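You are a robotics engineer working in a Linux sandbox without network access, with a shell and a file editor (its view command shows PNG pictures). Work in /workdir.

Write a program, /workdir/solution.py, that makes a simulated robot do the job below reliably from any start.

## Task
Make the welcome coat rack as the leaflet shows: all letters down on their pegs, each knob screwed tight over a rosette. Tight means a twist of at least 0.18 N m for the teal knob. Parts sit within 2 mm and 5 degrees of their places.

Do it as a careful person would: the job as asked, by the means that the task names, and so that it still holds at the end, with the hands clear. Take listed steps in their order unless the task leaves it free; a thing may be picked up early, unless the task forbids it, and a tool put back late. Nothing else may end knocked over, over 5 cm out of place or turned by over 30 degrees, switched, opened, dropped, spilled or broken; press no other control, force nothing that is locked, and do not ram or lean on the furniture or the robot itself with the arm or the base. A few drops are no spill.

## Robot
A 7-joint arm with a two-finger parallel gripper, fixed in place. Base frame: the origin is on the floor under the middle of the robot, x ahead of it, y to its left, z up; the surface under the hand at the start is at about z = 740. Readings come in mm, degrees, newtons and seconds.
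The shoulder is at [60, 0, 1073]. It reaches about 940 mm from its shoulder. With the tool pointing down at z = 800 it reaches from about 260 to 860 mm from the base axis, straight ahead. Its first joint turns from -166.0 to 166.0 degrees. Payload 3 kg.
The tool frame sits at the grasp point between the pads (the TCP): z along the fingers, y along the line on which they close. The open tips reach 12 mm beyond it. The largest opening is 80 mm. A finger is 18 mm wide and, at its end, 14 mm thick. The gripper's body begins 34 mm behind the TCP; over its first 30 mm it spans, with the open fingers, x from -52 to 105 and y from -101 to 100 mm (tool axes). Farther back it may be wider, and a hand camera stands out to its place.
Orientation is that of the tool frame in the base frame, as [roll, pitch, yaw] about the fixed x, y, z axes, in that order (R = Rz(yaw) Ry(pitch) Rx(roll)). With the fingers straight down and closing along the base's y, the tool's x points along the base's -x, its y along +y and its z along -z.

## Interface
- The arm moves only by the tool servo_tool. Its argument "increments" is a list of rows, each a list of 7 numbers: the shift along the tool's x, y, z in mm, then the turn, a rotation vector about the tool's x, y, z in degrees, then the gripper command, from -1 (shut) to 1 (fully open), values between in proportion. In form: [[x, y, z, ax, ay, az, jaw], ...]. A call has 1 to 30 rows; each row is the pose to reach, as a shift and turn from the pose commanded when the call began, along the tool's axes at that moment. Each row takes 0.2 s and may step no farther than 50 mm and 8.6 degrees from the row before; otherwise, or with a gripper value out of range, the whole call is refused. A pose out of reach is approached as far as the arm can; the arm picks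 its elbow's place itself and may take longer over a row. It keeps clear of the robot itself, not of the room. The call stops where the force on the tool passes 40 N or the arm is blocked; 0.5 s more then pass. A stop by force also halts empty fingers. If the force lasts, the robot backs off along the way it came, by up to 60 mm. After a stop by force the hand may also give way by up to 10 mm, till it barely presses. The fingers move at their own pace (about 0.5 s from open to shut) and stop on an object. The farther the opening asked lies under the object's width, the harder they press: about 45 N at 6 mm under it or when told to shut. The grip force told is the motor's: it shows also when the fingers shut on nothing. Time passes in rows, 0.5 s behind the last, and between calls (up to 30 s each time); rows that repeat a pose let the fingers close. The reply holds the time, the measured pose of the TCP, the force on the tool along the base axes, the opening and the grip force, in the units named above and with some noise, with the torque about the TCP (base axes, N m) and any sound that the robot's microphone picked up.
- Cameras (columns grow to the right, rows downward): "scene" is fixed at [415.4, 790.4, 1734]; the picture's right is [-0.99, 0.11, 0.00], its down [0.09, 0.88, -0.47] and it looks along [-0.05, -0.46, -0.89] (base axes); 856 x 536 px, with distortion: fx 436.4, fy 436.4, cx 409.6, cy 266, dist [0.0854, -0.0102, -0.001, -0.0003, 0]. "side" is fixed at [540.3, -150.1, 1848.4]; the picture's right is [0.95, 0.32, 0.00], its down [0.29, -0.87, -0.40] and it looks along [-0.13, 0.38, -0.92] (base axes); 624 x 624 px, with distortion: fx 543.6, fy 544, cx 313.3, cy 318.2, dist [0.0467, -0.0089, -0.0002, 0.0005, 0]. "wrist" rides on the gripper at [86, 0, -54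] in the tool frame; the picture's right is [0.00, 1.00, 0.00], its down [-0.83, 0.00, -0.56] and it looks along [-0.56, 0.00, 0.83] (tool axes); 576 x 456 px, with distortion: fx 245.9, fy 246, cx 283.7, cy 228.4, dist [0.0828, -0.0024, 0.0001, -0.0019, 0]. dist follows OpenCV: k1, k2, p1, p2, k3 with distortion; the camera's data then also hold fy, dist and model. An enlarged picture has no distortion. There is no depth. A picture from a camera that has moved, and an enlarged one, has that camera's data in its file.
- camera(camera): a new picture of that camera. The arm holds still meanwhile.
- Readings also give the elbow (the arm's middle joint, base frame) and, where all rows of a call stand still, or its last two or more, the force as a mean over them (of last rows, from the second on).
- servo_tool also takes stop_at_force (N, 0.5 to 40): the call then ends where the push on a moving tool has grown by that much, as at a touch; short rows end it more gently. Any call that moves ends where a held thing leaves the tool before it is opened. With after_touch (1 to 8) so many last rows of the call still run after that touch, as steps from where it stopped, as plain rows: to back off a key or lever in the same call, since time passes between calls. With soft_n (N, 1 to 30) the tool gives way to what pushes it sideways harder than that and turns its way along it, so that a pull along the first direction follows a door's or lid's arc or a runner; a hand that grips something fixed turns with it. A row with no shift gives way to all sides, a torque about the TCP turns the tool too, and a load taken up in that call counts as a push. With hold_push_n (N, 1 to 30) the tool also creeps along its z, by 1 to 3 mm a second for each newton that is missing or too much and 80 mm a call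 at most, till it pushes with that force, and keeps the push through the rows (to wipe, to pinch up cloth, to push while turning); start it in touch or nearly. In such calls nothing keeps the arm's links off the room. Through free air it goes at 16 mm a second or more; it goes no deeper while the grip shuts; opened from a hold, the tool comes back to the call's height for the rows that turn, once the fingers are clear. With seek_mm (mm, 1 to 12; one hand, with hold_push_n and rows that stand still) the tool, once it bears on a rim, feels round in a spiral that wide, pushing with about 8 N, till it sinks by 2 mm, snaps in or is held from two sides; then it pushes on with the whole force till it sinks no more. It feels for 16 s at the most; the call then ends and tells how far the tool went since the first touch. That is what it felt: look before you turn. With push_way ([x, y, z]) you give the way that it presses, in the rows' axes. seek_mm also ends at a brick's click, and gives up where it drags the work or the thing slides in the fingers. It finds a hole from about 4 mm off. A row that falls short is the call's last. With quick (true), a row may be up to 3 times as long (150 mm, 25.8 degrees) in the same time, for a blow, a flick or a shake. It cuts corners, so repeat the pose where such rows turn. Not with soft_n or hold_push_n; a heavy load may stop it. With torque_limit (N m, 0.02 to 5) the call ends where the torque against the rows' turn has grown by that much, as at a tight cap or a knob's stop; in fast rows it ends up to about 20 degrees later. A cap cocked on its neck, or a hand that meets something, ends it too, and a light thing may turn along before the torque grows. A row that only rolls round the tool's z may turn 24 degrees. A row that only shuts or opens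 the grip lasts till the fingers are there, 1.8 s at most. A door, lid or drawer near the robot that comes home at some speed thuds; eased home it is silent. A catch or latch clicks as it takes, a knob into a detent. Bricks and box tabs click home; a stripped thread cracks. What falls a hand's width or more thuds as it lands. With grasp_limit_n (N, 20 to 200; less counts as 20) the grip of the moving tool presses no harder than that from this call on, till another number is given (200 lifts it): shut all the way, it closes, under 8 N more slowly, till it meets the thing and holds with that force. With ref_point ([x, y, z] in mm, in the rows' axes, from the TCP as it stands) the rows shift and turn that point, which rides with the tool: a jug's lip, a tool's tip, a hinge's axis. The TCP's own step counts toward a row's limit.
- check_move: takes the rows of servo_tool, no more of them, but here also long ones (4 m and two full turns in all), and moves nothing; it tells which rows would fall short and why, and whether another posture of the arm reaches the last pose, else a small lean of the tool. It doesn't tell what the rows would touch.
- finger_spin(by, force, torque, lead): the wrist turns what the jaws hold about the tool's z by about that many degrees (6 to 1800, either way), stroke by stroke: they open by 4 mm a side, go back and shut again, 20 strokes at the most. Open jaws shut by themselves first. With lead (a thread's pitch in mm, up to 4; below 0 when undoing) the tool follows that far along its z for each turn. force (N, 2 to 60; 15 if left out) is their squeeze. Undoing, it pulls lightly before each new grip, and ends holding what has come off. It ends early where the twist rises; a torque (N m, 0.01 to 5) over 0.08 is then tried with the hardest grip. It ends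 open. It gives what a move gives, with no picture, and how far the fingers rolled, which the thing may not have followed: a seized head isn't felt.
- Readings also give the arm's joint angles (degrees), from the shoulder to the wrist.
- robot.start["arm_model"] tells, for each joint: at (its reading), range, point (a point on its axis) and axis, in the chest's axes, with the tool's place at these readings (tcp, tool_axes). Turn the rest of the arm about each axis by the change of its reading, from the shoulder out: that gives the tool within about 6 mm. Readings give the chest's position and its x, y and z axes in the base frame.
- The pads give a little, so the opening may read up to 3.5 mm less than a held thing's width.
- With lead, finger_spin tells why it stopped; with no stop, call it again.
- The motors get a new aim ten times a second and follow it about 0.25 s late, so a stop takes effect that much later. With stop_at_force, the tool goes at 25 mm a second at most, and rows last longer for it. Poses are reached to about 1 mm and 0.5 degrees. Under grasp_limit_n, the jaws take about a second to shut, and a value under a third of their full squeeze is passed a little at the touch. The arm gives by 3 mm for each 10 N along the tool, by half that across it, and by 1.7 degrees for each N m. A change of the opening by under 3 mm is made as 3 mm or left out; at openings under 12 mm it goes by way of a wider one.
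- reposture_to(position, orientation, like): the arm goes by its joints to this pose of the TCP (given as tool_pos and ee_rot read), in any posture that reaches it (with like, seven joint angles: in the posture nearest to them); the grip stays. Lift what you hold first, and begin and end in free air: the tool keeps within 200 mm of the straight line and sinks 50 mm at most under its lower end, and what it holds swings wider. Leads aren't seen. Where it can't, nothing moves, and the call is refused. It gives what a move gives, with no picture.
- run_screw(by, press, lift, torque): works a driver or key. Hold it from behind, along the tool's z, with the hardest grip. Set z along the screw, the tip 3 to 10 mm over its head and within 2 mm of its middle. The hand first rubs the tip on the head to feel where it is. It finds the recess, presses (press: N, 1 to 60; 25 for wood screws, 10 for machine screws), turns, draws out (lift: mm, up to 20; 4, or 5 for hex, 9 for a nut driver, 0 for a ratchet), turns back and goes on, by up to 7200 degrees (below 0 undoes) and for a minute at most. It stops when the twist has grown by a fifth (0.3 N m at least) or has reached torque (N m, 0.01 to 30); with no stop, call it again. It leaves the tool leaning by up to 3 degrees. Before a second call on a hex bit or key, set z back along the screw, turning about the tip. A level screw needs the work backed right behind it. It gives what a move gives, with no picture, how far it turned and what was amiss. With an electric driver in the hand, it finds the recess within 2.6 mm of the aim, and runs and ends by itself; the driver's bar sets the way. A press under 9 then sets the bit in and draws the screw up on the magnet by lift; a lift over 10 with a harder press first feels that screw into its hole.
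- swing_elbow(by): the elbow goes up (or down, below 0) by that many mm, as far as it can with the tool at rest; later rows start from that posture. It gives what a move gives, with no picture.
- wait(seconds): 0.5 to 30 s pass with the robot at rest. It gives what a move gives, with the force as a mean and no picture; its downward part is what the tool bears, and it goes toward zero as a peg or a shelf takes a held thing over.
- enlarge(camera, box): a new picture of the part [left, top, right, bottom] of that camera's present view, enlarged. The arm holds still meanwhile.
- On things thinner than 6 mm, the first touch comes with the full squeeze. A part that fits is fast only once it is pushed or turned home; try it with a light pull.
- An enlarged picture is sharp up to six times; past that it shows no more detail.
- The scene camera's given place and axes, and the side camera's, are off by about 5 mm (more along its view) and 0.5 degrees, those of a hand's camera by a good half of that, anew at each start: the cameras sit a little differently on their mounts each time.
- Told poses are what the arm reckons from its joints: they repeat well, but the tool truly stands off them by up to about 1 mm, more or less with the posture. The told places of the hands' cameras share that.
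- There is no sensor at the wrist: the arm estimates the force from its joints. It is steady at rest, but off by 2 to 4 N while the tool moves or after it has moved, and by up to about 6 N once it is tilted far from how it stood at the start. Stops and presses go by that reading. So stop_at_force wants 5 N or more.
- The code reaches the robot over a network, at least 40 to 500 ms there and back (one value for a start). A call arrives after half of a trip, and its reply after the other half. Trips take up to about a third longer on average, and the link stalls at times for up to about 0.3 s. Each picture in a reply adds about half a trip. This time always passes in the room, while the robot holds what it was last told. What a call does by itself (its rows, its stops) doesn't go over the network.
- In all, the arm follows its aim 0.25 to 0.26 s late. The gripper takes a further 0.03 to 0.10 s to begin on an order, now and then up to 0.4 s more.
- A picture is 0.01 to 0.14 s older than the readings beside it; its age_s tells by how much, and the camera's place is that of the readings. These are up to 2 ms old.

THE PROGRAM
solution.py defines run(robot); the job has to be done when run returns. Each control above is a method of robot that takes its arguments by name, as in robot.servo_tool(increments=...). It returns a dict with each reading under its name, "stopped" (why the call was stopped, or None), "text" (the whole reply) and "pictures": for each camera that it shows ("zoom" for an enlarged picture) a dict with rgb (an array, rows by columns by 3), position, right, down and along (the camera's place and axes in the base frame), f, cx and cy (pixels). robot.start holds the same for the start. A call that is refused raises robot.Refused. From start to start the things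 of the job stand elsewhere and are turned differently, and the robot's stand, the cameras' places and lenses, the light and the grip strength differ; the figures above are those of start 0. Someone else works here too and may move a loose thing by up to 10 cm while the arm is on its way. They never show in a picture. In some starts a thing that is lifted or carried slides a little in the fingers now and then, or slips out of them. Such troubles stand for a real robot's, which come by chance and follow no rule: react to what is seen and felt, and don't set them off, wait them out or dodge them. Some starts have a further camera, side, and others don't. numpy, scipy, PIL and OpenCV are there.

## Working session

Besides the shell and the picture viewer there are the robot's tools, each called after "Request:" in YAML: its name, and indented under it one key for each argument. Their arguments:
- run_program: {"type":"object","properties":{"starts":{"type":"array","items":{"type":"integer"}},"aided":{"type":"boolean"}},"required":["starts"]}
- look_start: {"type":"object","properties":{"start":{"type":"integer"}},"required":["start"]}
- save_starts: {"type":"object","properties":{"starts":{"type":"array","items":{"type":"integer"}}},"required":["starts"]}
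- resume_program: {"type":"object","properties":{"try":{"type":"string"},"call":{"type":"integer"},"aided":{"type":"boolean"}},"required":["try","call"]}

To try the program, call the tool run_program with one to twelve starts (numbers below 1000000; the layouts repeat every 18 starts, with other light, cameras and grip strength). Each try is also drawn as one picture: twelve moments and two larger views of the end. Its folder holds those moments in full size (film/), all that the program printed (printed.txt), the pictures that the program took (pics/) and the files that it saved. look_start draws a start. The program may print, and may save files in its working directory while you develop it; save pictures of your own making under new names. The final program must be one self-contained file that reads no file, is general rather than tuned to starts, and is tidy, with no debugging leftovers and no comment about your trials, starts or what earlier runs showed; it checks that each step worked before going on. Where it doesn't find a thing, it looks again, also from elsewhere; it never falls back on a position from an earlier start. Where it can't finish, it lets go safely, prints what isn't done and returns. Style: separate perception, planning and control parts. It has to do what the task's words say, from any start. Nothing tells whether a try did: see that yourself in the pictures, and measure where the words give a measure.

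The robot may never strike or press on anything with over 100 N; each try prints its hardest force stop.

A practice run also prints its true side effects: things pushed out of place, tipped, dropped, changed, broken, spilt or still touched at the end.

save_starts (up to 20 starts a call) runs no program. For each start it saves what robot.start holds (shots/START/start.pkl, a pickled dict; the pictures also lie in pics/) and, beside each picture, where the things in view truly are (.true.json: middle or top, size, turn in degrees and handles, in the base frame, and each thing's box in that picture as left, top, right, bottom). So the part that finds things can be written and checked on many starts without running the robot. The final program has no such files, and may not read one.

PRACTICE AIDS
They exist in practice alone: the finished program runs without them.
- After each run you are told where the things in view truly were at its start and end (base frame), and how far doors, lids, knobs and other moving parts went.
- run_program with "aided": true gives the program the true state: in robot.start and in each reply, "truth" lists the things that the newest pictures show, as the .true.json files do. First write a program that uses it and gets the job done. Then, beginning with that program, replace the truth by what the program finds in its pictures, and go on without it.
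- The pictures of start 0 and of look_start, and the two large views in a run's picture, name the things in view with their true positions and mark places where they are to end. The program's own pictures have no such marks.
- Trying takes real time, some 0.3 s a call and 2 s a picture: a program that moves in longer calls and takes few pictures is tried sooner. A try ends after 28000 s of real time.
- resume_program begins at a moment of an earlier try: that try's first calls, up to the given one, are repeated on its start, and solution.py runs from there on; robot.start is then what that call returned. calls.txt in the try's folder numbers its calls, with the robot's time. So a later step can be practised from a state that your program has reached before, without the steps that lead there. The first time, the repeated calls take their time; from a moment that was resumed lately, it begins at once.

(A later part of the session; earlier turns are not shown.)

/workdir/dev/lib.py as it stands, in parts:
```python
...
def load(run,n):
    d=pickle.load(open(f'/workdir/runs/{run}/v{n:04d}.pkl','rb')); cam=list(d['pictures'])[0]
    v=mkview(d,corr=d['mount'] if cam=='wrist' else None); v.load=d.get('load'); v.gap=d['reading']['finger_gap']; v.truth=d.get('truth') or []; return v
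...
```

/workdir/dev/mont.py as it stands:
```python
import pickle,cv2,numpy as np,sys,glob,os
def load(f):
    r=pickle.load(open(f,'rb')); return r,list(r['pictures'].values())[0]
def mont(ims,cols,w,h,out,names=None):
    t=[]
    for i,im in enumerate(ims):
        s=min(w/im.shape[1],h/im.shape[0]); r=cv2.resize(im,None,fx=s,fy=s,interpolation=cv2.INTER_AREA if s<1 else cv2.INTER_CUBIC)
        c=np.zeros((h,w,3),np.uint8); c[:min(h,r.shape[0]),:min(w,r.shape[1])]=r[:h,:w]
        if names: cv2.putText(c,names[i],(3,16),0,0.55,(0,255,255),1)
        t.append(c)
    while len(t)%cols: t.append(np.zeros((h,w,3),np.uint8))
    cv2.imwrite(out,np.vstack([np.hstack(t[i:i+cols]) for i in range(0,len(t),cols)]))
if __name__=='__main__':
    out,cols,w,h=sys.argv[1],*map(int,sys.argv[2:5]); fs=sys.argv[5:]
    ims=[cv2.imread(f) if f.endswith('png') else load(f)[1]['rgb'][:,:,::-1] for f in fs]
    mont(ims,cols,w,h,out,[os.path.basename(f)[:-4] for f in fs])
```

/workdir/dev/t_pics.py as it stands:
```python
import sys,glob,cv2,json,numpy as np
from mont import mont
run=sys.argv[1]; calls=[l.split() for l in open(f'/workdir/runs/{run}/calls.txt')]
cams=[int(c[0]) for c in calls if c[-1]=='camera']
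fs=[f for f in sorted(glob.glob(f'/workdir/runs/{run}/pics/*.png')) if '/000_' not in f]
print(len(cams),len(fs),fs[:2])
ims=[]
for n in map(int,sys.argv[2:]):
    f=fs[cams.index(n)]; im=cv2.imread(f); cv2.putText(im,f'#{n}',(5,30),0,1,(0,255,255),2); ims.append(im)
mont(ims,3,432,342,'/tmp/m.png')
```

Request:
run_program:
  starts: [119,120,121,122,123,124,125,126,127,128,129,130]

```text
start 119: the program ran to its end; ended at 1035 s after 325 calls; force stops 0; side effects: none; picture: runs/033_start119/film.png
truly, at the start (base frame, mm): blue plank middle [535.0, 85.0, 761.0], turned -89.0 degrees; wooden w letter middle [499.0, 466.0, 748.0], turned 29.0 degrees; wooden e letter middle [340.0, 417.0, 748.0], turned -3.0 degrees; wooden l letter middle [377.0, 584.0, 748.0], turned 95.0 degrees; wooden c letter middle [595.0, 524.0, 748.0], turned -20.0 degrees; wooden o letter middle [463.0, 565.0, 748.0], turned 69.0 degrees; wooden m letter middle [380.0, 146.0, 748.0], turned 35.0 degrees; wooden e letter middle [369.0, 260.0, 748.0], turned 109.0 degrees; gilt rosette middle [472.0, -226.0, 745.0], turned 80.0 degrees; gilt rosette middle [367.0, -211.0, 745.0], turned 154.0 degrees; gilt rosette middle [392.0, -16.0, 745.0], turned 128.0 degrees; teal knob middle [560.0, -250.0, 758.0], turned 136.0 degrees; teal knob middle [749.0, -240.0, 758.0], turned -52.0 degrees; teal knob middle [780.0, -106.0, 758.0], turned 55.0 degrees
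truly, at the end (base frame, mm): blue plank middle [535.0, 84.0, 761.0], turned -89.0 degrees; wooden w letter middle [568.0, 254.0, 770.0], turned -89.0 degrees; wooden e letter middle [569.0, 189.0, 770.0], turned -89.0 degrees; wooden l letter middle [570.0, 141.0, 770.0], turned -89.0 degrees; wooden c letter middle [570.0, 88.0, 770.0], turned -89.0 degrees; wooden o letter middle [572.0, 29.0, 770.0], turned 91.0 degrees; wooden m letter middle [573.0, -38.0, 770.0], turned -89.0 degrees; wooden e letter middle [574.0, -98.0, 770.0], turned -89.0 degrees; gilt rosette middle [497.0, -61.0, 767.0], turned 91.0 degrees; gilt rosette middle [492.0, 229.0, 767.0], turned -89.0 degrees; gilt rosette middle [494.0, 84.0, 767.0], turned 151.0 degrees; teal knob middle [495.0, 84.0, 790.0], turned -172.0 degrees; teal knob middle [492.0, 229.0, 790.0], turned -3.0 degrees; teal knob middle [497.0, -61.0, 790.0], turned -54.0 degrees; coat rack leaflet middle [763.0, 183.0, 873.0], turned -96.0 degrees
The coat rack is finished.

start 120: the program ran to its end; ended at 1091 s after 332 calls; force stops 0; side effects: none; picture: runs/033_start120/film.png
truly, at the start (base frame, mm): blue plank middle [550.0, 0.0, 761.0], turned -90.0 degrees; wooden w letter middle [780.0, 419.0, 748.0], turned -58.0 degrees; wooden e letter middle [496.0, 383.0, 748.0], turned -104.0 degrees; wooden l letter middle [476.0, 287.0, 748.0], turned -30.0 degrees; wooden c letter middle [590.0, 405.0, 748.0], turned -177.0 degrees; wooden o letter middle [619.0, 314.0, 748.0], turned -116.0 degrees; wooden m letter middle [406.0, 181.0, 748.0], turned 151.0 degrees; wooden e letter middle [840.0, 204.0, 748.0], turned -124.0 degrees; gilt rosette middle [685.0, -174.0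, 745.0], turned 51.0 degrees; gilt rosette middle [449.0, -324.0, 745.0], turned 143.0 degrees; gilt rosette middle [544.0, -341.0, 745.0], turned 172.0 degrees; teal knob middle [587.0, -439.0, 758.0], turned -89.0 degrees; teal knob middle [613.0, -369.0, 758.0], turned 138.0 degrees; teal knob middle [720.0, -416.0, 758.0], turned -90.0 degrees
truly, at the end (base frame, mm): blue plank middle [548.0, 0.0, 761.0], turned -90.0 degrees; wooden w letter middle [585.0, 168.0, 770.0], turned -90.0 degrees; wooden e letter middle [585.0, 104.0, 770.0], turned -90.0 degrees; wooden l letter middle [585.0, 55.0, 770.0], turned -90.0 degrees; wooden c letter middle [584.0, 2.0, 770.0], turned -90.0 degrees; wooden o letter middle [584.0, -56.0, 770.0], turned -90.0 degrees; wooden m letter middle [584.0, -123.0, 770.0], turned -90.0 degrees; wooden e letter middle [584.0, -184.0, 770.0], turned -90.0 degrees; gilt rosette middle [508.0, 0.0, 767.0], turned 60.0 degrees; gilt rosette middle [508.0, 145.0, 767.0], turned 90.0 degrees; gilt rosette middle [507.0, -145.0, 767.0], turned -150.0 degrees; teal knob middle [508.0, -145.0, 790.0], turned -40.0 degrees; teal knob middle [509.0, 145.0, 790.0], turned -164.0 degrees; teal knob middle [508.0, 0.0, 790.0], turned -42.0 degrees; coat rack leaflet middle [833.0, -78.0, 873.0], turned -90.0 degrees
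The coat rack is finished.

start 121: the program ran to its end; ended at 1113 s after 374 calls; force stops 0; side effects: none; picture: runs/033_start121/film.png
truly, at the start (base frame, mm): blue plank middle [418.0, 364.0, 761.0], turned -45.0 degrees; wooden w letter middle [385.0, 758.0, 748.0], turned 106.0 degrees; wooden e letter middle [112.0, 457.0, 748.0], turned -100.0 degrees; wooden l letter middle [169.0, 528.0, 748.0], turned 105.0 degrees; wooden c letter middle [179.0, 797.0, 748.0], turned 14.0 degrees; wooden o letter middle [207.0, 659.0, 748.0], turned -78.0 degrees; wooden m letter middle [262.0, 334.0, 748.0], turned 44.0 degrees; wooden e letter middle [257.0, 761.0, 748.0], turned 120.0 degrees; gilt rosette middle [794.0, 201.0, 745.0], turned -100.0 degrees; gilt rosette middle [765.0, 354.0, 745.0], turned 57.0 degrees; gilt rosette middle [348.0, 232.0, 745.0], turned -80.0 degrees; teal knob middle [587.0, 63.0, 758.0], turned 6.0 degrees; teal knob middle [666.0, 133.0, 758.0], turned -20.0 degrees; teal knob middle [434.0, 121.0, 758.0], turned -72.0 degrees
truly, at the end (base frame, mm): blue plank middle [417.0, 362.0, 761.0], turned -45.0 degrees; wooden w letter middle [324.0, 507.0, 770.0], turned -45.0 degrees; wooden e letter middle [370.0, 461.0, 770.0], turned -45.0 degrees; wooden l letter middle [404.0, 427.0, 770.0], turned -45.0 degrees; wooden c letter middle [441.0, 389.0, 770.0], turned -45.0 degrees; wooden o letter middle [482.0, 347.0, 770.0], turned -45.0 degrees; wooden m letter middle [530.0, 300.0, 770.0], turned -45.0 degrees; wooden e letter middle [572.0, 258.0, 770.0], turned -45.0 degrees; gilt rosette middle [287.0, 437.0, 767.0], turned 13.0 degrees; gilt rosette middle [491.0, 231.0, 767.0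], turned 165.0 degrees; gilt rosette middle [388.0, 334.0, 767.0], turned -76.0 degrees; teal knob middle [286.0, 437.0, 790.0], turned 54.0 degrees; teal knob middle [491.0, 231.0, 790.0], turned 0.0 degrees; teal knob middle [388.0, 334.0, 790.0], turned -46.0 degrees; coat rack leaflet middle [598.0, 565.0, 873.0], turned -43.0 degrees
The coat rack is finished.

start 122: the program ran to its end; ended at 1159 s after 369 calls; force stops 0; side effects: none; picture: runs/033_start122/film.png
truly, at the start (base frame, mm): blue plank middle [530.0, 247.0, 761.0], turned -45.0 degrees; wooden w letter middle [336.0, 536.0, 748.0], turned 30.0 degrees; wooden e letter middle [302.0, 293.0, 748.0], turned -151.0 degrees; wooden l letter middle [409.0, 677.0, 748.0], turned -45.0 degrees; wooden c letter middle [477.0, 589.0, 748.0], turned 45.0 degrees; wooden o letter middle [180.0, 472.0, 748.0], turned -107.0 degrees; wooden m letter middle [217.0, 368.0, 748.0], turned 41.0 degrees; wooden e letter middle [301.0, 447.0, 748.0], turned -152.0 degrees; gilt rosette middle [561.0, 24.0, 745.0], turned -100.0 degrees; gilt rosette middle [791.0, 105.0, 745.0], turned 28.0 degrees; gilt rosette middle [604.0, 366.0, 745.0], turned -2.0 degrees; teal knob middle [670.0, -32.0, 758.0], turned 6.0 degrees; teal knob middle [696.0, -125.0, 758.0], turned 48.0 degrees; teal knob middle [722.0, 266.0, 758.0], turned -86.0 degrees
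truly, at the end (base frame, mm): blue plank middle [529.0, 246.0, 761.0], turned -45.0 degrees; wooden w letter middle [435.0, 391.0, 770.0], turned -45.0 degrees; wooden e letter middle [482.0, 345.0, 770.0], turned -45.0 degrees; wooden l letter middle [516.0, 310.0, 770.0], turned -45.0 degrees; wooden c letter middle [553.0, 274.0, 770.0], turned -45.0 degrees; wooden o letter middle [595.0, 232.0, 770.0], turned 135.0 degrees; wooden m letter middle [642.0, 184.0, 770.0], turned -45.0 degrees; wooden e letter middle [685.0, 142.0, 770.0], turned -45.0 degrees; gilt rosette middle [603.0, 115.0, 767.0], turned -105.0 degrees; gilt rosette middle [398.0, 320.0, 767.0], turned -45.0 degrees; gilt rosette middle [501.0, 217.0, 767.0], turned -15.0 degrees; teal knob middle [398.0, 320.0, 790.0], turned 64.0 degrees; teal knob middle [603.0, 115.0, 790.0], turned 67.0 degrees; teal knob middle [501.0, 218.0, 790.0], turned -107.0 degrees; coat rack leaflet middle [795.0, 401.0, 873.0], turned -45.0 degrees
The coat rack is finished.

start 123: the program ran to its end; ended at 1171 s after 377 calls; force stops 0; side effects: none; picture: runs/033_start123/film.png
truly, at the start (base frame, mm): blue plank middle [410.0, 394.0, 761.0], turned -42.0 degrees; wooden w letter middle [236.0, 656.0, 748.0], turned 103.0 degrees; wooden e letter middle [54.0, 497.0, 748.0], turned -137.0 degrees; wooden l letter middle [141.0, 577.0, 748.0], turned -95.0 degrees; wooden c letter middle [361.0, 827.0, 748.0], turned 133.0 degrees; wooden o letter middle [55.0, 633.0, 748.0], turned -41.0 degrees; wooden m letter middle [323.0, 735.0, 748.0], turned -136.0 degrees; wooden e letter middle [141.0, 717.0, 748.0], turned 130.0 degrees; gilt rosette middle [611.0,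 128.0, 745.0], turned 8.0 degrees; gilt rosette middle [736.0, 158.0, 745.0], turned 63.0 degrees; gilt rosette middle [455.0, 125.0, 745.0], turned -152.0 degrees; teal knob middle [596.0, 32.0, 758.0], turned -87.0 degrees; teal knob middle [507.0, 55.0, 758.0], turned 126.0 degrees; teal knob middle [787.0, 233.0, 758.0], turned 26.0 degrees
truly, at the end (base frame, mm): blue plank middle [407.0, 390.0, 761.0], turned -42.0 degrees; wooden w letter middle [306.0, 530.0, 770.0], turned -42.0 degrees; wooden e letter middle [354.0, 486.0, 770.0], turned -42.0 degrees; wooden l letter middle [390.0, 454.0, 770.0], turned -42.0 degrees; wooden c letter middle [429.0, 419.0, 770.0], turned -42.0 degrees; wooden o letter middle [473.0, 379.0, 770.0], turned -42.0 degrees; wooden m letter middle [523.0, 334.0, 770.0], turned -42.0 degrees; wooden e letter middle [567.0, 294.0, 770.0], turned -42.0 degrees; gilt rosette middle [380.0, 360.0, 767.0], turned 48.0 degrees; gilt rosette middle [487.0, 263.0, 767.0], turned 108.0 degrees; gilt rosette middle [272.0, 457.0, 767.0], turned -42.0 degrees; teal knob middle [380.0, 360.0, 790.0], turned -41.0 degrees; teal knob middle [272.0, 458.0, 790.0], turned -177.0 degrees; teal knob middle [487.0, 263.0, 790.0], turned 42.0 degrees; coat rack leaflet middle [584.0, 559.0, 873.0], turned -46.0 degrees
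The coat rack is finished.

start 124: the program ran to its end; ended at 521 s after 234 calls; force stops 0; side effects: none; picture: runs/033_start124/film.png
truly, at the start (base frame, mm): blue plank middle [470.0, 374.0, 761.0], turned -40.0 degrees; wooden w letter middle [287.0, 633.0, 748.0], turned 122.0 degrees; wooden e letter middle [193.0, 536.0, 748.0], turned 147.0 degrees; wooden l letter middle [99.0, 565.0, 748.0], turned 89.0 degrees; wooden c letter middle [231.0, 732.0, 748.0], turned -9.0 degrees; wooden o letter middle [46.0, 631.0, 748.0], turned -37.0 degrees; wooden m letter middle [285.0, 808.0, 748.0], turned -127.0 degrees; wooden e letter middle [422.0, 760.0, 748.0], turned 9.0 degrees; gilt rosette middle [677.0, -8.0, 745.0], turned -19.0 degrees; gilt rosette middle [660.0, 84.0, 745.0], turned 120.0 degrees; gilt rosette middle [808.0, 258.0, 745.0], turned -146.0 degrees; teal knob middle [456.0, 163.0, 758.0], turned 174.0 degrees; teal knob middle [775.0, 339.0, 758.0], turned 3.0 degrees; teal knob middle [767.0, 101.0, 758.0], turned 51.0 degrees
truly, at the end (base frame, mm): blue plank middle [470.0, 374.0, 761.0], turned -40.0 degrees; wooden w letter middle [365.0, 510.0, 770.0], turned -40.0 degrees; wooden e letter middle [415.0, 469.0, 770.0], turned -40.0 degrees; wooden l letter middle [452.0, 437.0, 770.0], turned -40.0 degrees; wooden c letter middle [492.0, 403.0, 770.0], turned -40.0 degrees; wooden o letter middle [537.0, 365.0, 770.0], turned -40.0 degrees; wooden m letter middle [588.0, 322.0, 770.0], turned -40.0 degrees; wooden e letter middle [461.0, 793.0, 748.0], turned 36.0 degrees; gilt rosette middle [677.0, -8.0, 745.0], turned -19.0 degrees; gilt rosette middle [660.0, 84.0, 745.0], turned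 120.0 degrees; gilt rosette middle [808.0, 258.0, 745.0], turned -146.0 degrees; teal knob middle [456.0, 163.0, 758.0], turned 174.0 degrees; teal knob middle [775.0, 339.0, 758.0], turned 3.0 degrees; teal knob middle [767.0, 101.0, 758.0], turned 51.0 degrees; coat rack leaflet middle [605.0, 552.0, 873.0], turned -47.0 degrees
Stopped: no E is within reach.
Not fitted: E, rosette, rosette, rosette, knob, knob, knob

start 125: the program ran to its end; ended at 1049 s after 315 calls; force stops 0; side effects: none; picture: runs/033_start125/film.png
truly, at the start (base frame, mm): blue plank middle [460.0, 389.0, 761.0], turned -45.0 degrees; wooden w letter middle [367.0, 709.0, 748.0], turned -42.0 degrees; wooden e letter middle [64.0, 577.0, 748.0], turned 162.0 degrees; wooden l letter middle [228.0, 591.0, 748.0], turned -173.0 degrees; wooden c letter middle [454.0, 598.0, 748.0], turned 37.0 degrees; wooden o letter middle [153.0, 511.0, 748.0], turned 13.0 degrees; wooden m letter middle [271.0, 379.0, 748.0], turned 74.0 degrees; wooden e letter middle [113.0, 665.0, 748.0], turned 129.0 degrees; gilt rosette middle [384.0, 278.0, 745.0], turned -1.0 degrees; gilt rosette middle [694.0, 229.0, 745.0], turned 146.0 degrees; gilt rosette middle [902.0, 194.0, 745.0], turned 115.0 degrees; teal knob middle [483.0, 173.0, 758.0], turned 36.0 degrees; teal knob middle [799.0, 241.0, 758.0], turned -114.0 degrees; teal knob middle [744.0, 73.0, 758.0], turned 151.0 degrees; coat rack leaflet middle [723.0, 536.0, 873.0], turned -44.0 degrees
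truly, at the end (base frame, mm): blue plank middle [459.0, 387.0, 761.0], turned -45.0 degrees; wooden w letter middle [366.0, 532.0, 770.0], turned -45.0 degrees; wooden e letter middle [412.0, 486.0, 770.0], turned -45.0 degrees; wooden l letter middle [446.0, 452.0, 770.0], turned -45.0 degrees; wooden c letter middle [484.0, 415.0, 770.0], turned -45.0 degrees; wooden o letter middle [525.0, 373.0, 770.0], turned -45.0 degrees; wooden m letter middle [572.0, 326.0, 770.0], turned -45.0 degrees; wooden e letter middle [615.0, 283.0, 770.0], turned -45.0 degrees; gilt rosette middle [431.0, 359.0, 767.0], turned -15.0 degrees; gilt rosette middle [329.0, 461.0, 767.0], turned -105.0 degrees; gilt rosette middle [533.0, 257.0, 767.0], turned -74.0 degrees; teal knob middle [329.0, 462.0, 790.0], turned 57.0 degrees; teal knob middle [534.0, 257.0, 790.0], turned -99.0 degrees; teal knob middle [431.0, 359.0, 790.0], turned -161.0 degrees; coat rack leaflet middle [723.0, 536.0, 873.0], turned -44.0 degrees
The coat rack is finished.

start 126: the program ran to its end; ended at 1118 s after 373 calls; force stops 0; side effects: none; picture: runs/033_start126/film.png
truly, at the start (base frame, mm): blue plank middle [539.0, 234.0, 761.0], turned -46.0 degrees; wooden w letter middle [303.0, 451.0, 748.0], turned -145.0 degrees; wooden e letter middle [268.0, 285.0, 748.0], turned -66.0 degrees; wooden l letter middle [145.0, 416.0, 748.0], turned 177.0 degrees; wooden c letter middle [487.0, 605.0, 748.0], turned -171.0 degrees; wooden o letter middle [190.0, 491.0, 748.0], turned -34.0 degrees; wooden m letter middle [467.0, 733.0, 748.0], turned -65.0 degrees; wooden e letter middle [313.0, 619.0, 748.0], turned -48.0 degrees; gilt rosette middle [573.0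, 7.0, 745.0], turned -103.0 degrees; gilt rosette middle [804.0, 66.0, 745.0], turned 119.0 degrees; gilt rosette middle [632.0, -79.0, 745.0], turned 172.0 degrees; teal knob middle [883.0, 38.0, 758.0], turned 143.0 degrees; teal knob middle [695.0, -12.0, 758.0], turned -174.0 degrees; teal knob middle [876.0, -37.0, 758.0], turned 138.0 degrees
truly, at the end (base frame, mm): blue plank middle [537.0, 231.0, 761.0], turned -46.0 degrees; wooden w letter middle [447.0, 377.0, 770.0], turned -46.0 degrees; wooden e letter middle [691.0, 124.0, 770.0], turned -46.0 degrees; wooden l letter middle [525.0, 296.0, 770.0], turned -46.0 degrees; wooden c letter middle [562.0, 258.0, 770.0], turned -45.0 degrees; wooden o letter middle [603.0, 216.0, 770.0], turned -46.0 degrees; wooden m letter middle [649.0, 167.0, 770.0], turned -46.0 degrees; wooden e letter middle [492.0, 331.0, 770.0], turned -46.0 degrees; gilt rosette middle [610.0, 99.0, 767.0], turned -166.0 degrees; gilt rosette middle [509.0, 203.0, 767.0], turned 134.0 degrees; gilt rosette middle [408.0, 308.0, 767.0], turned 134.0 degrees; teal knob middle [509.0, 203.0, 790.0], turned 19.0 degrees; teal knob middle [408.0, 308.0, 790.0], turned -155.0 degrees; teal knob middle [609.0, 99.0, 790.0], turned -173.0 degrees; coat rack leaflet middle [735.0, 433.0, 873.0], turned -44.0 degrees
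The coat rack is finished.

start 127: the program ran to its end; ended at 1198 s after 346 calls; force stops 0; side effects: none; picture: runs/033_start127/film.png
truly, at the start (base frame, mm): blue plank middle [434.0, 430.0, 761.0], turned -46.0 degrees; wooden w letter middle [34.0, 654.0, 748.0], turned 59.0 degrees; wooden e letter middle [153.0, 504.0, 748.0], turned -74.0 degrees; wooden l letter middle [299.0, 710.0, 748.0], turned -26.0 degrees; wooden c letter middle [144.0, 736.0, 748.0], turned 32.0 degrees; wooden o letter middle [334.0, 332.0, 748.0], turned 134.0 degrees; wooden m letter middle [126.0, 589.0, 748.0], turned -39.0 degrees; wooden e letter middle [398.0, 786.0, 748.0], turned -85.0 degrees; gilt rosette middle [585.0, 123.0, 745.0], turned 163.0 degrees; gilt rosette middle [445.0, 219.0, 745.0], turned -140.0 degrees; gilt rosette middle [647.0, 73.0, 745.0], turned -126.0 degrees; teal knob middle [743.0, 328.0, 758.0], turned -114.0 degrees; teal knob middle [623.0, 210.0, 758.0], turned -166.0 degrees; teal knob middle [700.0, 183.0, 758.0], turned -100.0 degrees
truly, at the end (base frame, mm): blue plank middle [432.0, 427.0, 761.0], turned -46.0 degrees; wooden w letter middle [341.0, 574.0, 770.0], turned -46.0 degrees; wooden e letter middle [386.0, 527.0, 770.0], turned -46.0 degrees; wooden l letter middle [420.0, 492.0, 770.0], turned -46.0 degrees; wooden c letter middle [456.0, 455.0, 770.0], turned -46.0 degrees; wooden o letter middle [497.0, 412.0, 770.0], turned 134.0 degrees; wooden m letter middle [544.0, 364.0, 770.0], turned -46.0 degrees; wooden e letter middle [585.0, 321.0, 770.0], turned -46.0 degrees; gilt rosette middle [303.0, 504.0, 767.0], turned 104.0 degrees; gilt rosette middle [404.0, 399.0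, 767.0], turned -106.0 degrees; gilt rosette middle [504.0, 296.0, 767.0], turned -76.0 degrees; teal knob middle [504.0, 295.0, 790.0], turned -61.0 degrees; teal knob middle [403.0, 400.0, 790.0], turned -156.0 degrees; teal knob middle [302.0, 504.0, 790.0], turned -53.0 degrees; coat rack leaflet middle [578.0, 585.0, 873.0], turned -42.0 degrees
The coat rack is finished.

start 128: the program ran to its end; ended at 1247 s after 425 calls; force stops 0; side effects: none; picture: runs/033_start128/film.png
truly, at the start (base frame, mm): blue plank middle [365.0, 378.0, 761.0], turned -46.0 degrees; wooden w letter middle [238.0, 671.0, 748.0], turned -47.0 degrees; wooden e letter middle [39.0, 592.0, 748.0], turned -72.0 degrees; wooden l letter middle [283.0, 835.0, 748.0], turned -78.0 degrees; wooden c letter middle [132.0, 723.0, 748.0], turned 68.0 degrees; wooden o letter middle [126.0, 558.0, 748.0], turned -141.0 degrees; wooden m letter middle [358.0, 770.0, 748.0], turned 171.0 degrees; wooden e letter middle [322.0, 639.0, 748.0], turned -16.0 degrees; gilt rosette middle [563.0, 163.0, 745.0], turned -30.0 degrees; gilt rosette middle [442.0, 86.0, 745.0], turned -96.0 degrees; gilt rosette middle [588.0, 78.0, 745.0], turned 48.0 degrees; teal knob middle [580.0, -11.0, 758.0], turned -132.0 degrees; teal knob middle [770.0, 199.0, 758.0], turned 18.0 degrees; teal knob middle [662.0, 118.0, 758.0], turned -96.0 degrees; coat rack leaflet middle [622.0, 519.0, 873.0], turned -57.0 degrees
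truly, at the end (base frame, mm): blue plank middle [362.0, 378.0, 761.0], turned -45.0 degrees; wooden w letter middle [270.0, 523.0, 770.0], turned -45.0 degrees; wooden e letter middle [315.0, 477.0, 770.0], turned -45.0 degrees; wooden l letter middle [350.0, 442.0, 770.0], turned -45.0 degrees; wooden c letter middle [387.0, 405.0, 770.0], turned -45.0 degrees; wooden o letter middle [428.0, 363.0, 770.0], turned 135.0 degrees; wooden m letter middle [475.0, 316.0, 770.0], turned -45.0 degrees; wooden e letter middle [517.0, 273.0, 770.0], turned -45.0 degrees; gilt rosette middle [436.0, 247.0, 767.0], turned -45.0 degrees; gilt rosette middle [334.0, 350.0, 767.0], turned -45.0 degrees; gilt rosette middle [232.0, 452.0, 767.0], turned 165.0 degrees; teal knob middle [436.0, 247.0, 790.0], turned -97.0 degrees; teal knob middle [334.0, 350.0, 790.0], turned 48.0 degrees; teal knob middle [232.0, 453.0, 790.0], turned -42.0 degrees; coat rack leaflet middle [622.0, 519.0, 873.0], turned -57.0 degrees
The coat rack is finished.

start 129: the program ran to its end; ended at 1123 s after 385 calls; force stops 0; side effects: none; picture: runs/033_start129/film.png
truly, at the start (base frame, mm): blue plank middle [460.0, 318.0, 761.0], turned -45.0 degrees; wooden w letter middle [357.0, 792.0, 748.0], turned -93.0 degrees; wooden e letter middle [143.0, 548.0, 748.0], turned -13.0 degrees; wooden l letter middle [211.0, 512.0, 748.0], turned 143.0 degrees; wooden c letter middle [369.0, 678.0, 748.0], turned 130.0 degrees; wooden o letter middle [261.0, 293.0, 748.0], turned 133.0 degrees; wooden m letter middle [206.0, 383.0, 748.0], turned -54.0 degrees; wooden e letter middle [304.0, 574.0, 748.0], turned 135.0 degrees; gilt rosette middle [680.0, 43.0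, 745.0], turned 52.0 degrees; gilt rosette middle [887.0, 144.0, 745.0], turned -143.0 degrees; gilt rosette middle [732.0, 143.0, 745.0], turned 14.0 degrees; teal knob middle [599.0, 31.0, 758.0], turned -157.0 degrees; teal knob middle [505.0, 64.0, 758.0], turned -123.0 degrees; teal knob middle [807.0, 241.0, 758.0], turned -80.0 degrees
truly, at the end (base frame, mm): blue plank middle [459.0, 316.0, 761.0], turned -45.0 degrees; wooden w letter middle [366.0, 460.0, 770.0], turned -45.0 degrees; wooden e letter middle [411.0, 414.0, 770.0], turned -45.0 degrees; wooden l letter middle [446.0, 380.0, 770.0], turned -45.0 degrees; wooden c letter middle [483.0, 343.0, 770.0], turned -45.0 degrees; wooden o letter middle [525.0, 301.0, 770.0], turned 135.0 degrees; wooden m letter middle [572.0, 254.0, 770.0], turned -45.0 degrees; wooden e letter middle [615.0, 212.0, 770.0], turned -45.0 degrees; gilt rosette middle [329.0, 389.0, 767.0], turned 165.0 degrees; gilt rosette middle [534.0, 185.0, 767.0], turned -105.0 degrees; gilt rosette middle [431.0, 287.0, 767.0], turned 16.0 degrees; teal knob middle [431.0, 287.0, 790.0], turned -102.0 degrees; teal knob middle [328.0, 390.0, 790.0], turned -99.0 degrees; teal knob middle [534.0, 185.0, 790.0], turned -164.0 degrees; coat rack leaflet middle [632.0, 477.0, 873.0], turned -49.0 degrees
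The coat rack is finished.

start 130: the program ran to its end; ended at 540 s after 317 calls; force stops 0; side effects: none; picture: runs/033_start130/film.png
truly, at the start (base frame, mm): blue plank middle [460.0, 389.0, 761.0], turned -45.0 degrees; wooden w letter middle [212.0, 436.0, 748.0], turned -30.0 degrees; wooden e letter middle [124.0, 646.0, 748.0], turned 159.0 degrees; wooden l letter middle [169.0, 518.0, 748.0], turned -153.0 degrees; wooden c letter middle [200.0, 608.0, 748.0], turned 162.0 degrees; wooden o letter middle [271.0, 780.0, 748.0], turned -49.0 degrees; wooden m letter middle [453.0, 576.0, 748.0], turned -137.0 degrees; wooden e letter middle [349.0, 670.0, 748.0], turned -35.0 degrees; gilt rosette middle [727.0, 63.0, 745.0], turned -119.0 degrees; gilt rosette middle [832.0, 215.0, 745.0], turned -33.0 degrees; gilt rosette middle [487.0, 161.0, 745.0], turned 168.0 degrees; teal knob middle [811.0, 294.0, 758.0], turned -12.0 degrees; teal knob middle [663.0, 100.0, 758.0], turned -105.0 degrees; teal knob middle [628.0, 418.0, 758.0], turned 104.0 degrees; coat rack leaflet middle [631.0, 630.0, 873.0], turned -47.0 degrees
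truly, at the end (base frame, mm): blue plank middle [460.0, 389.0, 761.0], turned -45.0 degrees; wooden w letter middle [366.0, 533.0, 770.0], turned -44.0 degrees; wooden e letter middle [615.0, 285.0, 770.0], turned -45.0 degrees; wooden l letter middle [446.0, 454.0, 770.0], turned -45.0 degrees; wooden c letter middle [484.0, 416.0, 770.0], turned -44.0 degrees; wooden o letter middle [525.0, 375.0, 770.0], turned -45.0 degrees; wooden m letter middle [572.0, 327.0, 770.0], turned -45.0 degrees; wooden e letter middle [412.0, 488.0, 770.0], turned -45.0 degrees; gilt rosette middle [329.0, 463.0, 767.0], turned -14.0 degrees; gilt rosette middle [534.0, 259.0, 767.0], turned -45.0 degrees; gilt rosette middle [432.0, 361.0, 767.0], turned -165.0 degrees; teal knob middle [811.0, 294.0, 758.0], turned -12.0 degrees; teal knob middle [663.0, 100.0, 758.0], turned -105.0 degrees; teal knob middle [427.0, 218.0, 756.0], turned 110.0 degrees; coat rack leaflet middle [631.0, 630.0, 873.0], turned -47.0 degrees
Stopped: the arm fell short of a pose.
Not fitted: knob, knob, knob
```

View /workdir/runs/033_start124/film.png

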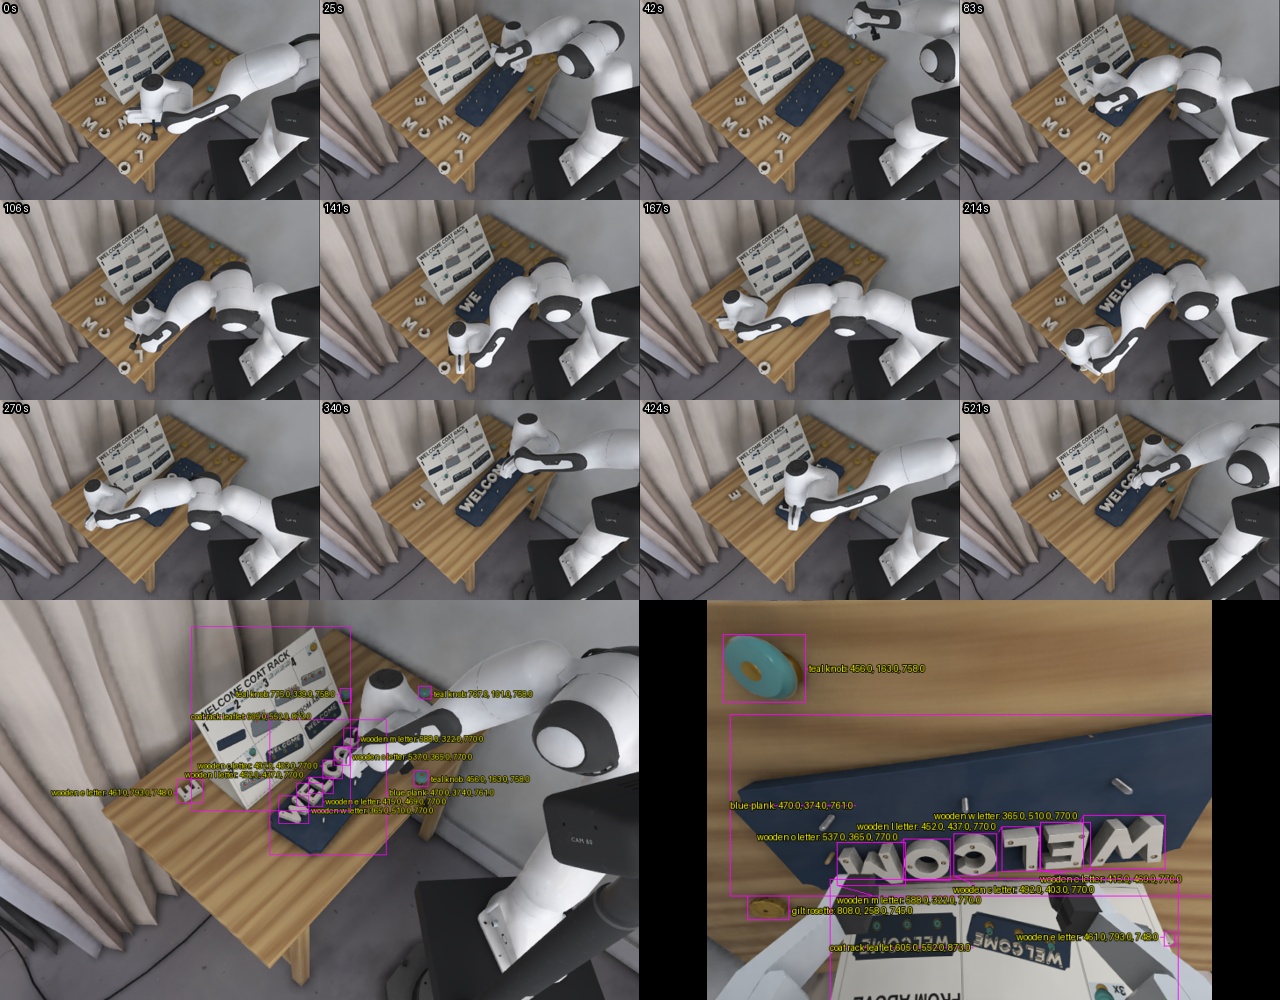

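View /workdir/runs/033_start130/film.png

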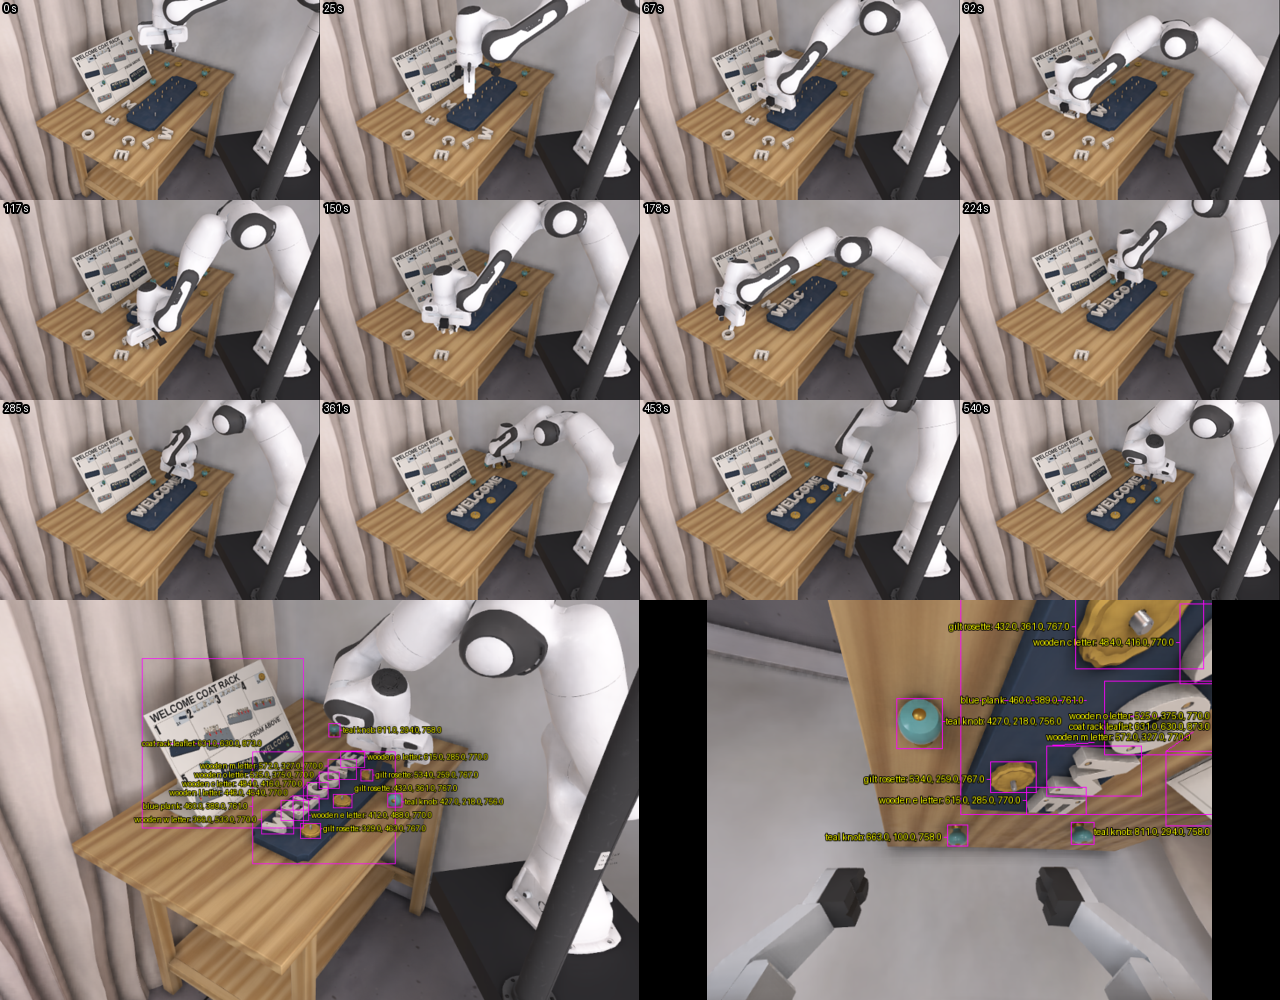

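```bash
cd /workdir; for s in 124 130; do echo "== $s"; tail -n 115 runs/033_start$s/calls.txt | awk '{printf "%s:%.1f%s ", $1, $2-p, ($4=="camera"?"c":$4=="finger_spin"?"S":$4=="reposture_to"?"R":""); p=$2}'; echo; done
```

```text
== 124
120:252.0 121:1.8 122:1.6 123:1.2 124:0.3c 125:1.3 126:3.0 127:2.2 128:1.6 129:1.8 130:1.8 131:1.2 132:0.4c 133:1.6 134:2.6 135:1.7 136:1.8 137:2.2 138:1.6 139:5.8 140:1.6 141:1.1 142:0.4c 143:1.6 144:1.4 145:1.4 146:4.5 147:1.6 148:1.8 149:0.3c 150:6.7 151:3.4 152:2.0 153:1.5 154:0.3c 155:1.4 156:2.6 157:1.6 158:1.9 159:1.8 160:1.8 161:1.4 162:1.8 163:2.6 164:3.9R 165:1.6R 166:0.3c 167:3.2R 168:0.3c 169:2.2R 170:0.3c 171:2.7R 172:0.3c 173:1.9R 174:0.2c 175:2.9R 176:0.3c 177:24.3R 178:3.7 179:1.3 180:1.6 181:0.3c 182:1.7 183:1.4 184:6.0 185:1.4 186:0.3c 187:1.3 188:1.8 189:0.3c 190:1.4 191:1.5 192:0.4c 193:9.5 194:3.2 195:2.5R 196:1.8R 197:0.3c 198:3.8R 199:0.2c 200:2.3R 201:0.3c 202:1.8R 203:0.3c 204:1.9R 205:0.3c 206:2.9R 207:0.2c 208:17.4R 209:1.6R 210:0.3c 211:3.1R 212:0.3c 213:2.2R 214:0.3c 215:2.6R 216:0.2c 217:1.9R 218:0.3c 219:2.8R 220:0.5c 221:18.3R 222:1.7R 223:0.3c 224:3.0R 225:0.2c 226:3.0R 227:0.3c 228:2.0R 229:0.4c 230:1.9R 231:0.4c 232:2.8R 233:0.3c 234:18.5R 
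== 130
203:343.2c 204:3.9 205:1.1 206:0.1c 207:1.2 208:2.4 209:1.3 210:1.6 211:1.2 212:1.0 213:0.0c 214:1.1 215:2.8 216:1.7 217:1.6 218:1.6 219:1.1 220:1.8 221:0.1c 222:1.1 223:2.4 224:1.3 225:1.6 226:1.0 227:3.4 228:0.0c 229:1.6 230:5.5 231:1.4 232:1.5 233:0.1c 234:2.6 235:1.0 236:0.1c 237:1.3 238:3.4 239:0.0c 240:1.0 241:4.4 242:0.1c 243:4.4 244:1.0 245:0.1c 246:12.8 247:1.2 248:1.0 249:2.3 250:1.4 251:1.6 252:1.2 253:4.0 254:0.9 255:0.1c 256:1.0 257:2.8 258:2.0 259:1.1 260:1.7 261:1.9 262:6.5 263:2.0 264:0.0c 265:1.3 266:2.4 267:1.3 268:1.6 269:1.8 270:2.6 271:6.0R 272:2.1 273:1.7 274:0.1c 275:1.1 276:2.7 277:1.8 278:1.8 279:1.5 280:1.7 281:3.5 282:0.1c 283:3.7 284:2.4 285:2.4R 286:1.4 287:1.4 288:0.1c 289:1.0 290:2.4 291:1.4 292:1.5 293:1.1 294:1.4 295:1.3 296:0.1c 297:1.0 298:2.8 299:2.0 300:1.8 301:1.5 302:1.7 303:6.4 304:1.2 305:0.0c 306:1.2 307:0.7 308:0.8 309:0.8 310:0.8 311:0.8 312:1.1 313:0.8 314:0.8 315:1.0 316:0.9 317:0.7 
```

```bash
cd /workdir/dev && python3 t_pics.py 033_start124 149 154 166 172 181 186 189 192 203 && cp /tmp/m.png /tmp/m124.png && python3 t_pics.py 033_start130 213 221 228 233 236 239 242 245 255 264 274 282 288 296 305 && cp /tmp/m.png /tmp/m130.png; python3 - <<'EOF'
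import json,glob
for run,ns in (('033_start124',(154,181,186,189,192)),('033_start130',(228,233,236,239,242,245,255,264,274,282,288,296,305))):
    cams=[int(l.split()[0]) for l in open(f'/workdir/runs/{run}/calls.txt') if l.split()[-1]=='camera']; fs=[f for f in sorted(glob.glob(f'/workdir/runs/{run}/pics/*.json')) if '/000_' not in f]
    for n in ns:
        p=json.load(open(fs[cams.index(n)])); print(run,n,p['position'],p['along'],p['right'])
EOF
```

```text
62 62 ['/workdir/runs/033_start124/pics/003_wrist.png', '/workdir/runs/033_start124/pics/004_scene.png']
58 58 ['/workdir/runs/033_start130/pics/003_wrist.png', '/workdir/runs/033_start130/pics/004_scene.png']
033_start124 154 [426.5, 761.5, 899.7] [0.2174, 0.0281, -0.9757] [0.1451, -0.9894, 0.0038]
033_start124 181 [391.0, 841.4, 906.2] [-0.1708, -0.044, -0.9843] [0.8561, -0.5013, -0.1261]
033_start124 186 [330.0, 610.7, 919.0] [0.2272, 0.5173, -0.8252] [-0.916, 0.4013, -0.0008]
033_start124 189 [291.8, 636.3, 919.0] [0.3505, 0.4337, -0.8301] [-0.7753, 0.6316, 0.0025]
033_start124 192 [258.9, 667.9, 919.4] [0.4546, 0.3292, -0.8276] [-0.589, 0.8082, -0.0021]
033_start130 228 [458.7, 214.2, 871.0] [0.4878, 0.2841, -0.8255] [-0.4985, 0.8669, 0.0037]
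033_start130 233 [459.5, 215.1, 873.8] [0.4795, 0.2783, -0.8323] [-0.4987, 0.8667, 0.0026]
033_start130 236 [556.7, 368.8, 864.1] [0.4581, 0.3177, -0.8302] [-0.5731, 0.8195, -0.0028]
033_start130 239 [576.1, 488.0, 918.7] [0.3322, -0.4566, -0.8253] [0.8097, 0.5868, 0.0012]
033_start130 242 [593.7, 339.7, 919.9] [0.2218, 0.5153, -0.8279] [-0.9176, 0.3975, 0.0017]
033_start130 245 [713.2, 428.8, 919.3] [-0.5585, -0.0676, -0.8268] [0.1096, -0.994, 0.0072]
033_start130 255 [489.6, 187.9, 881.7] [-0.2265, 0.085, -0.9703] [-0.3584, -0.9336, 0.0018]
033_start130 264 [432.3, 215.7, 901.1] [0.0076, 0.3023, -0.9532] [0.9999, -0.0154, 0.0032]
033_start130 274 [503.3, 168.9, 793.5] [-0.8256, 0.4735, -0.3067] [-0.4992, -0.8665, 0.0061]
033_start130 282 [416.4, 219.5, 904.3] [0.2895, -0.1702, -0.9419] [-0.5042, -0.8636, 0.001]
033_start130 288 [481.5, 165.6, 853.3] [-0.4144, 0.4044, -0.8154] [-0.4935, -0.8526, -0.1719]
033_start130 296 [483.3, 170.6, 858.5] [-0.4289, 0.3629, -0.8273] [-0.6457, -0.7636, -0.0001]
033_start130 305 [337.6, 293.7, 791.8] [0.7334, -0.6155, -0.2884] [0.6413, 0.7672, -0.0064]
```

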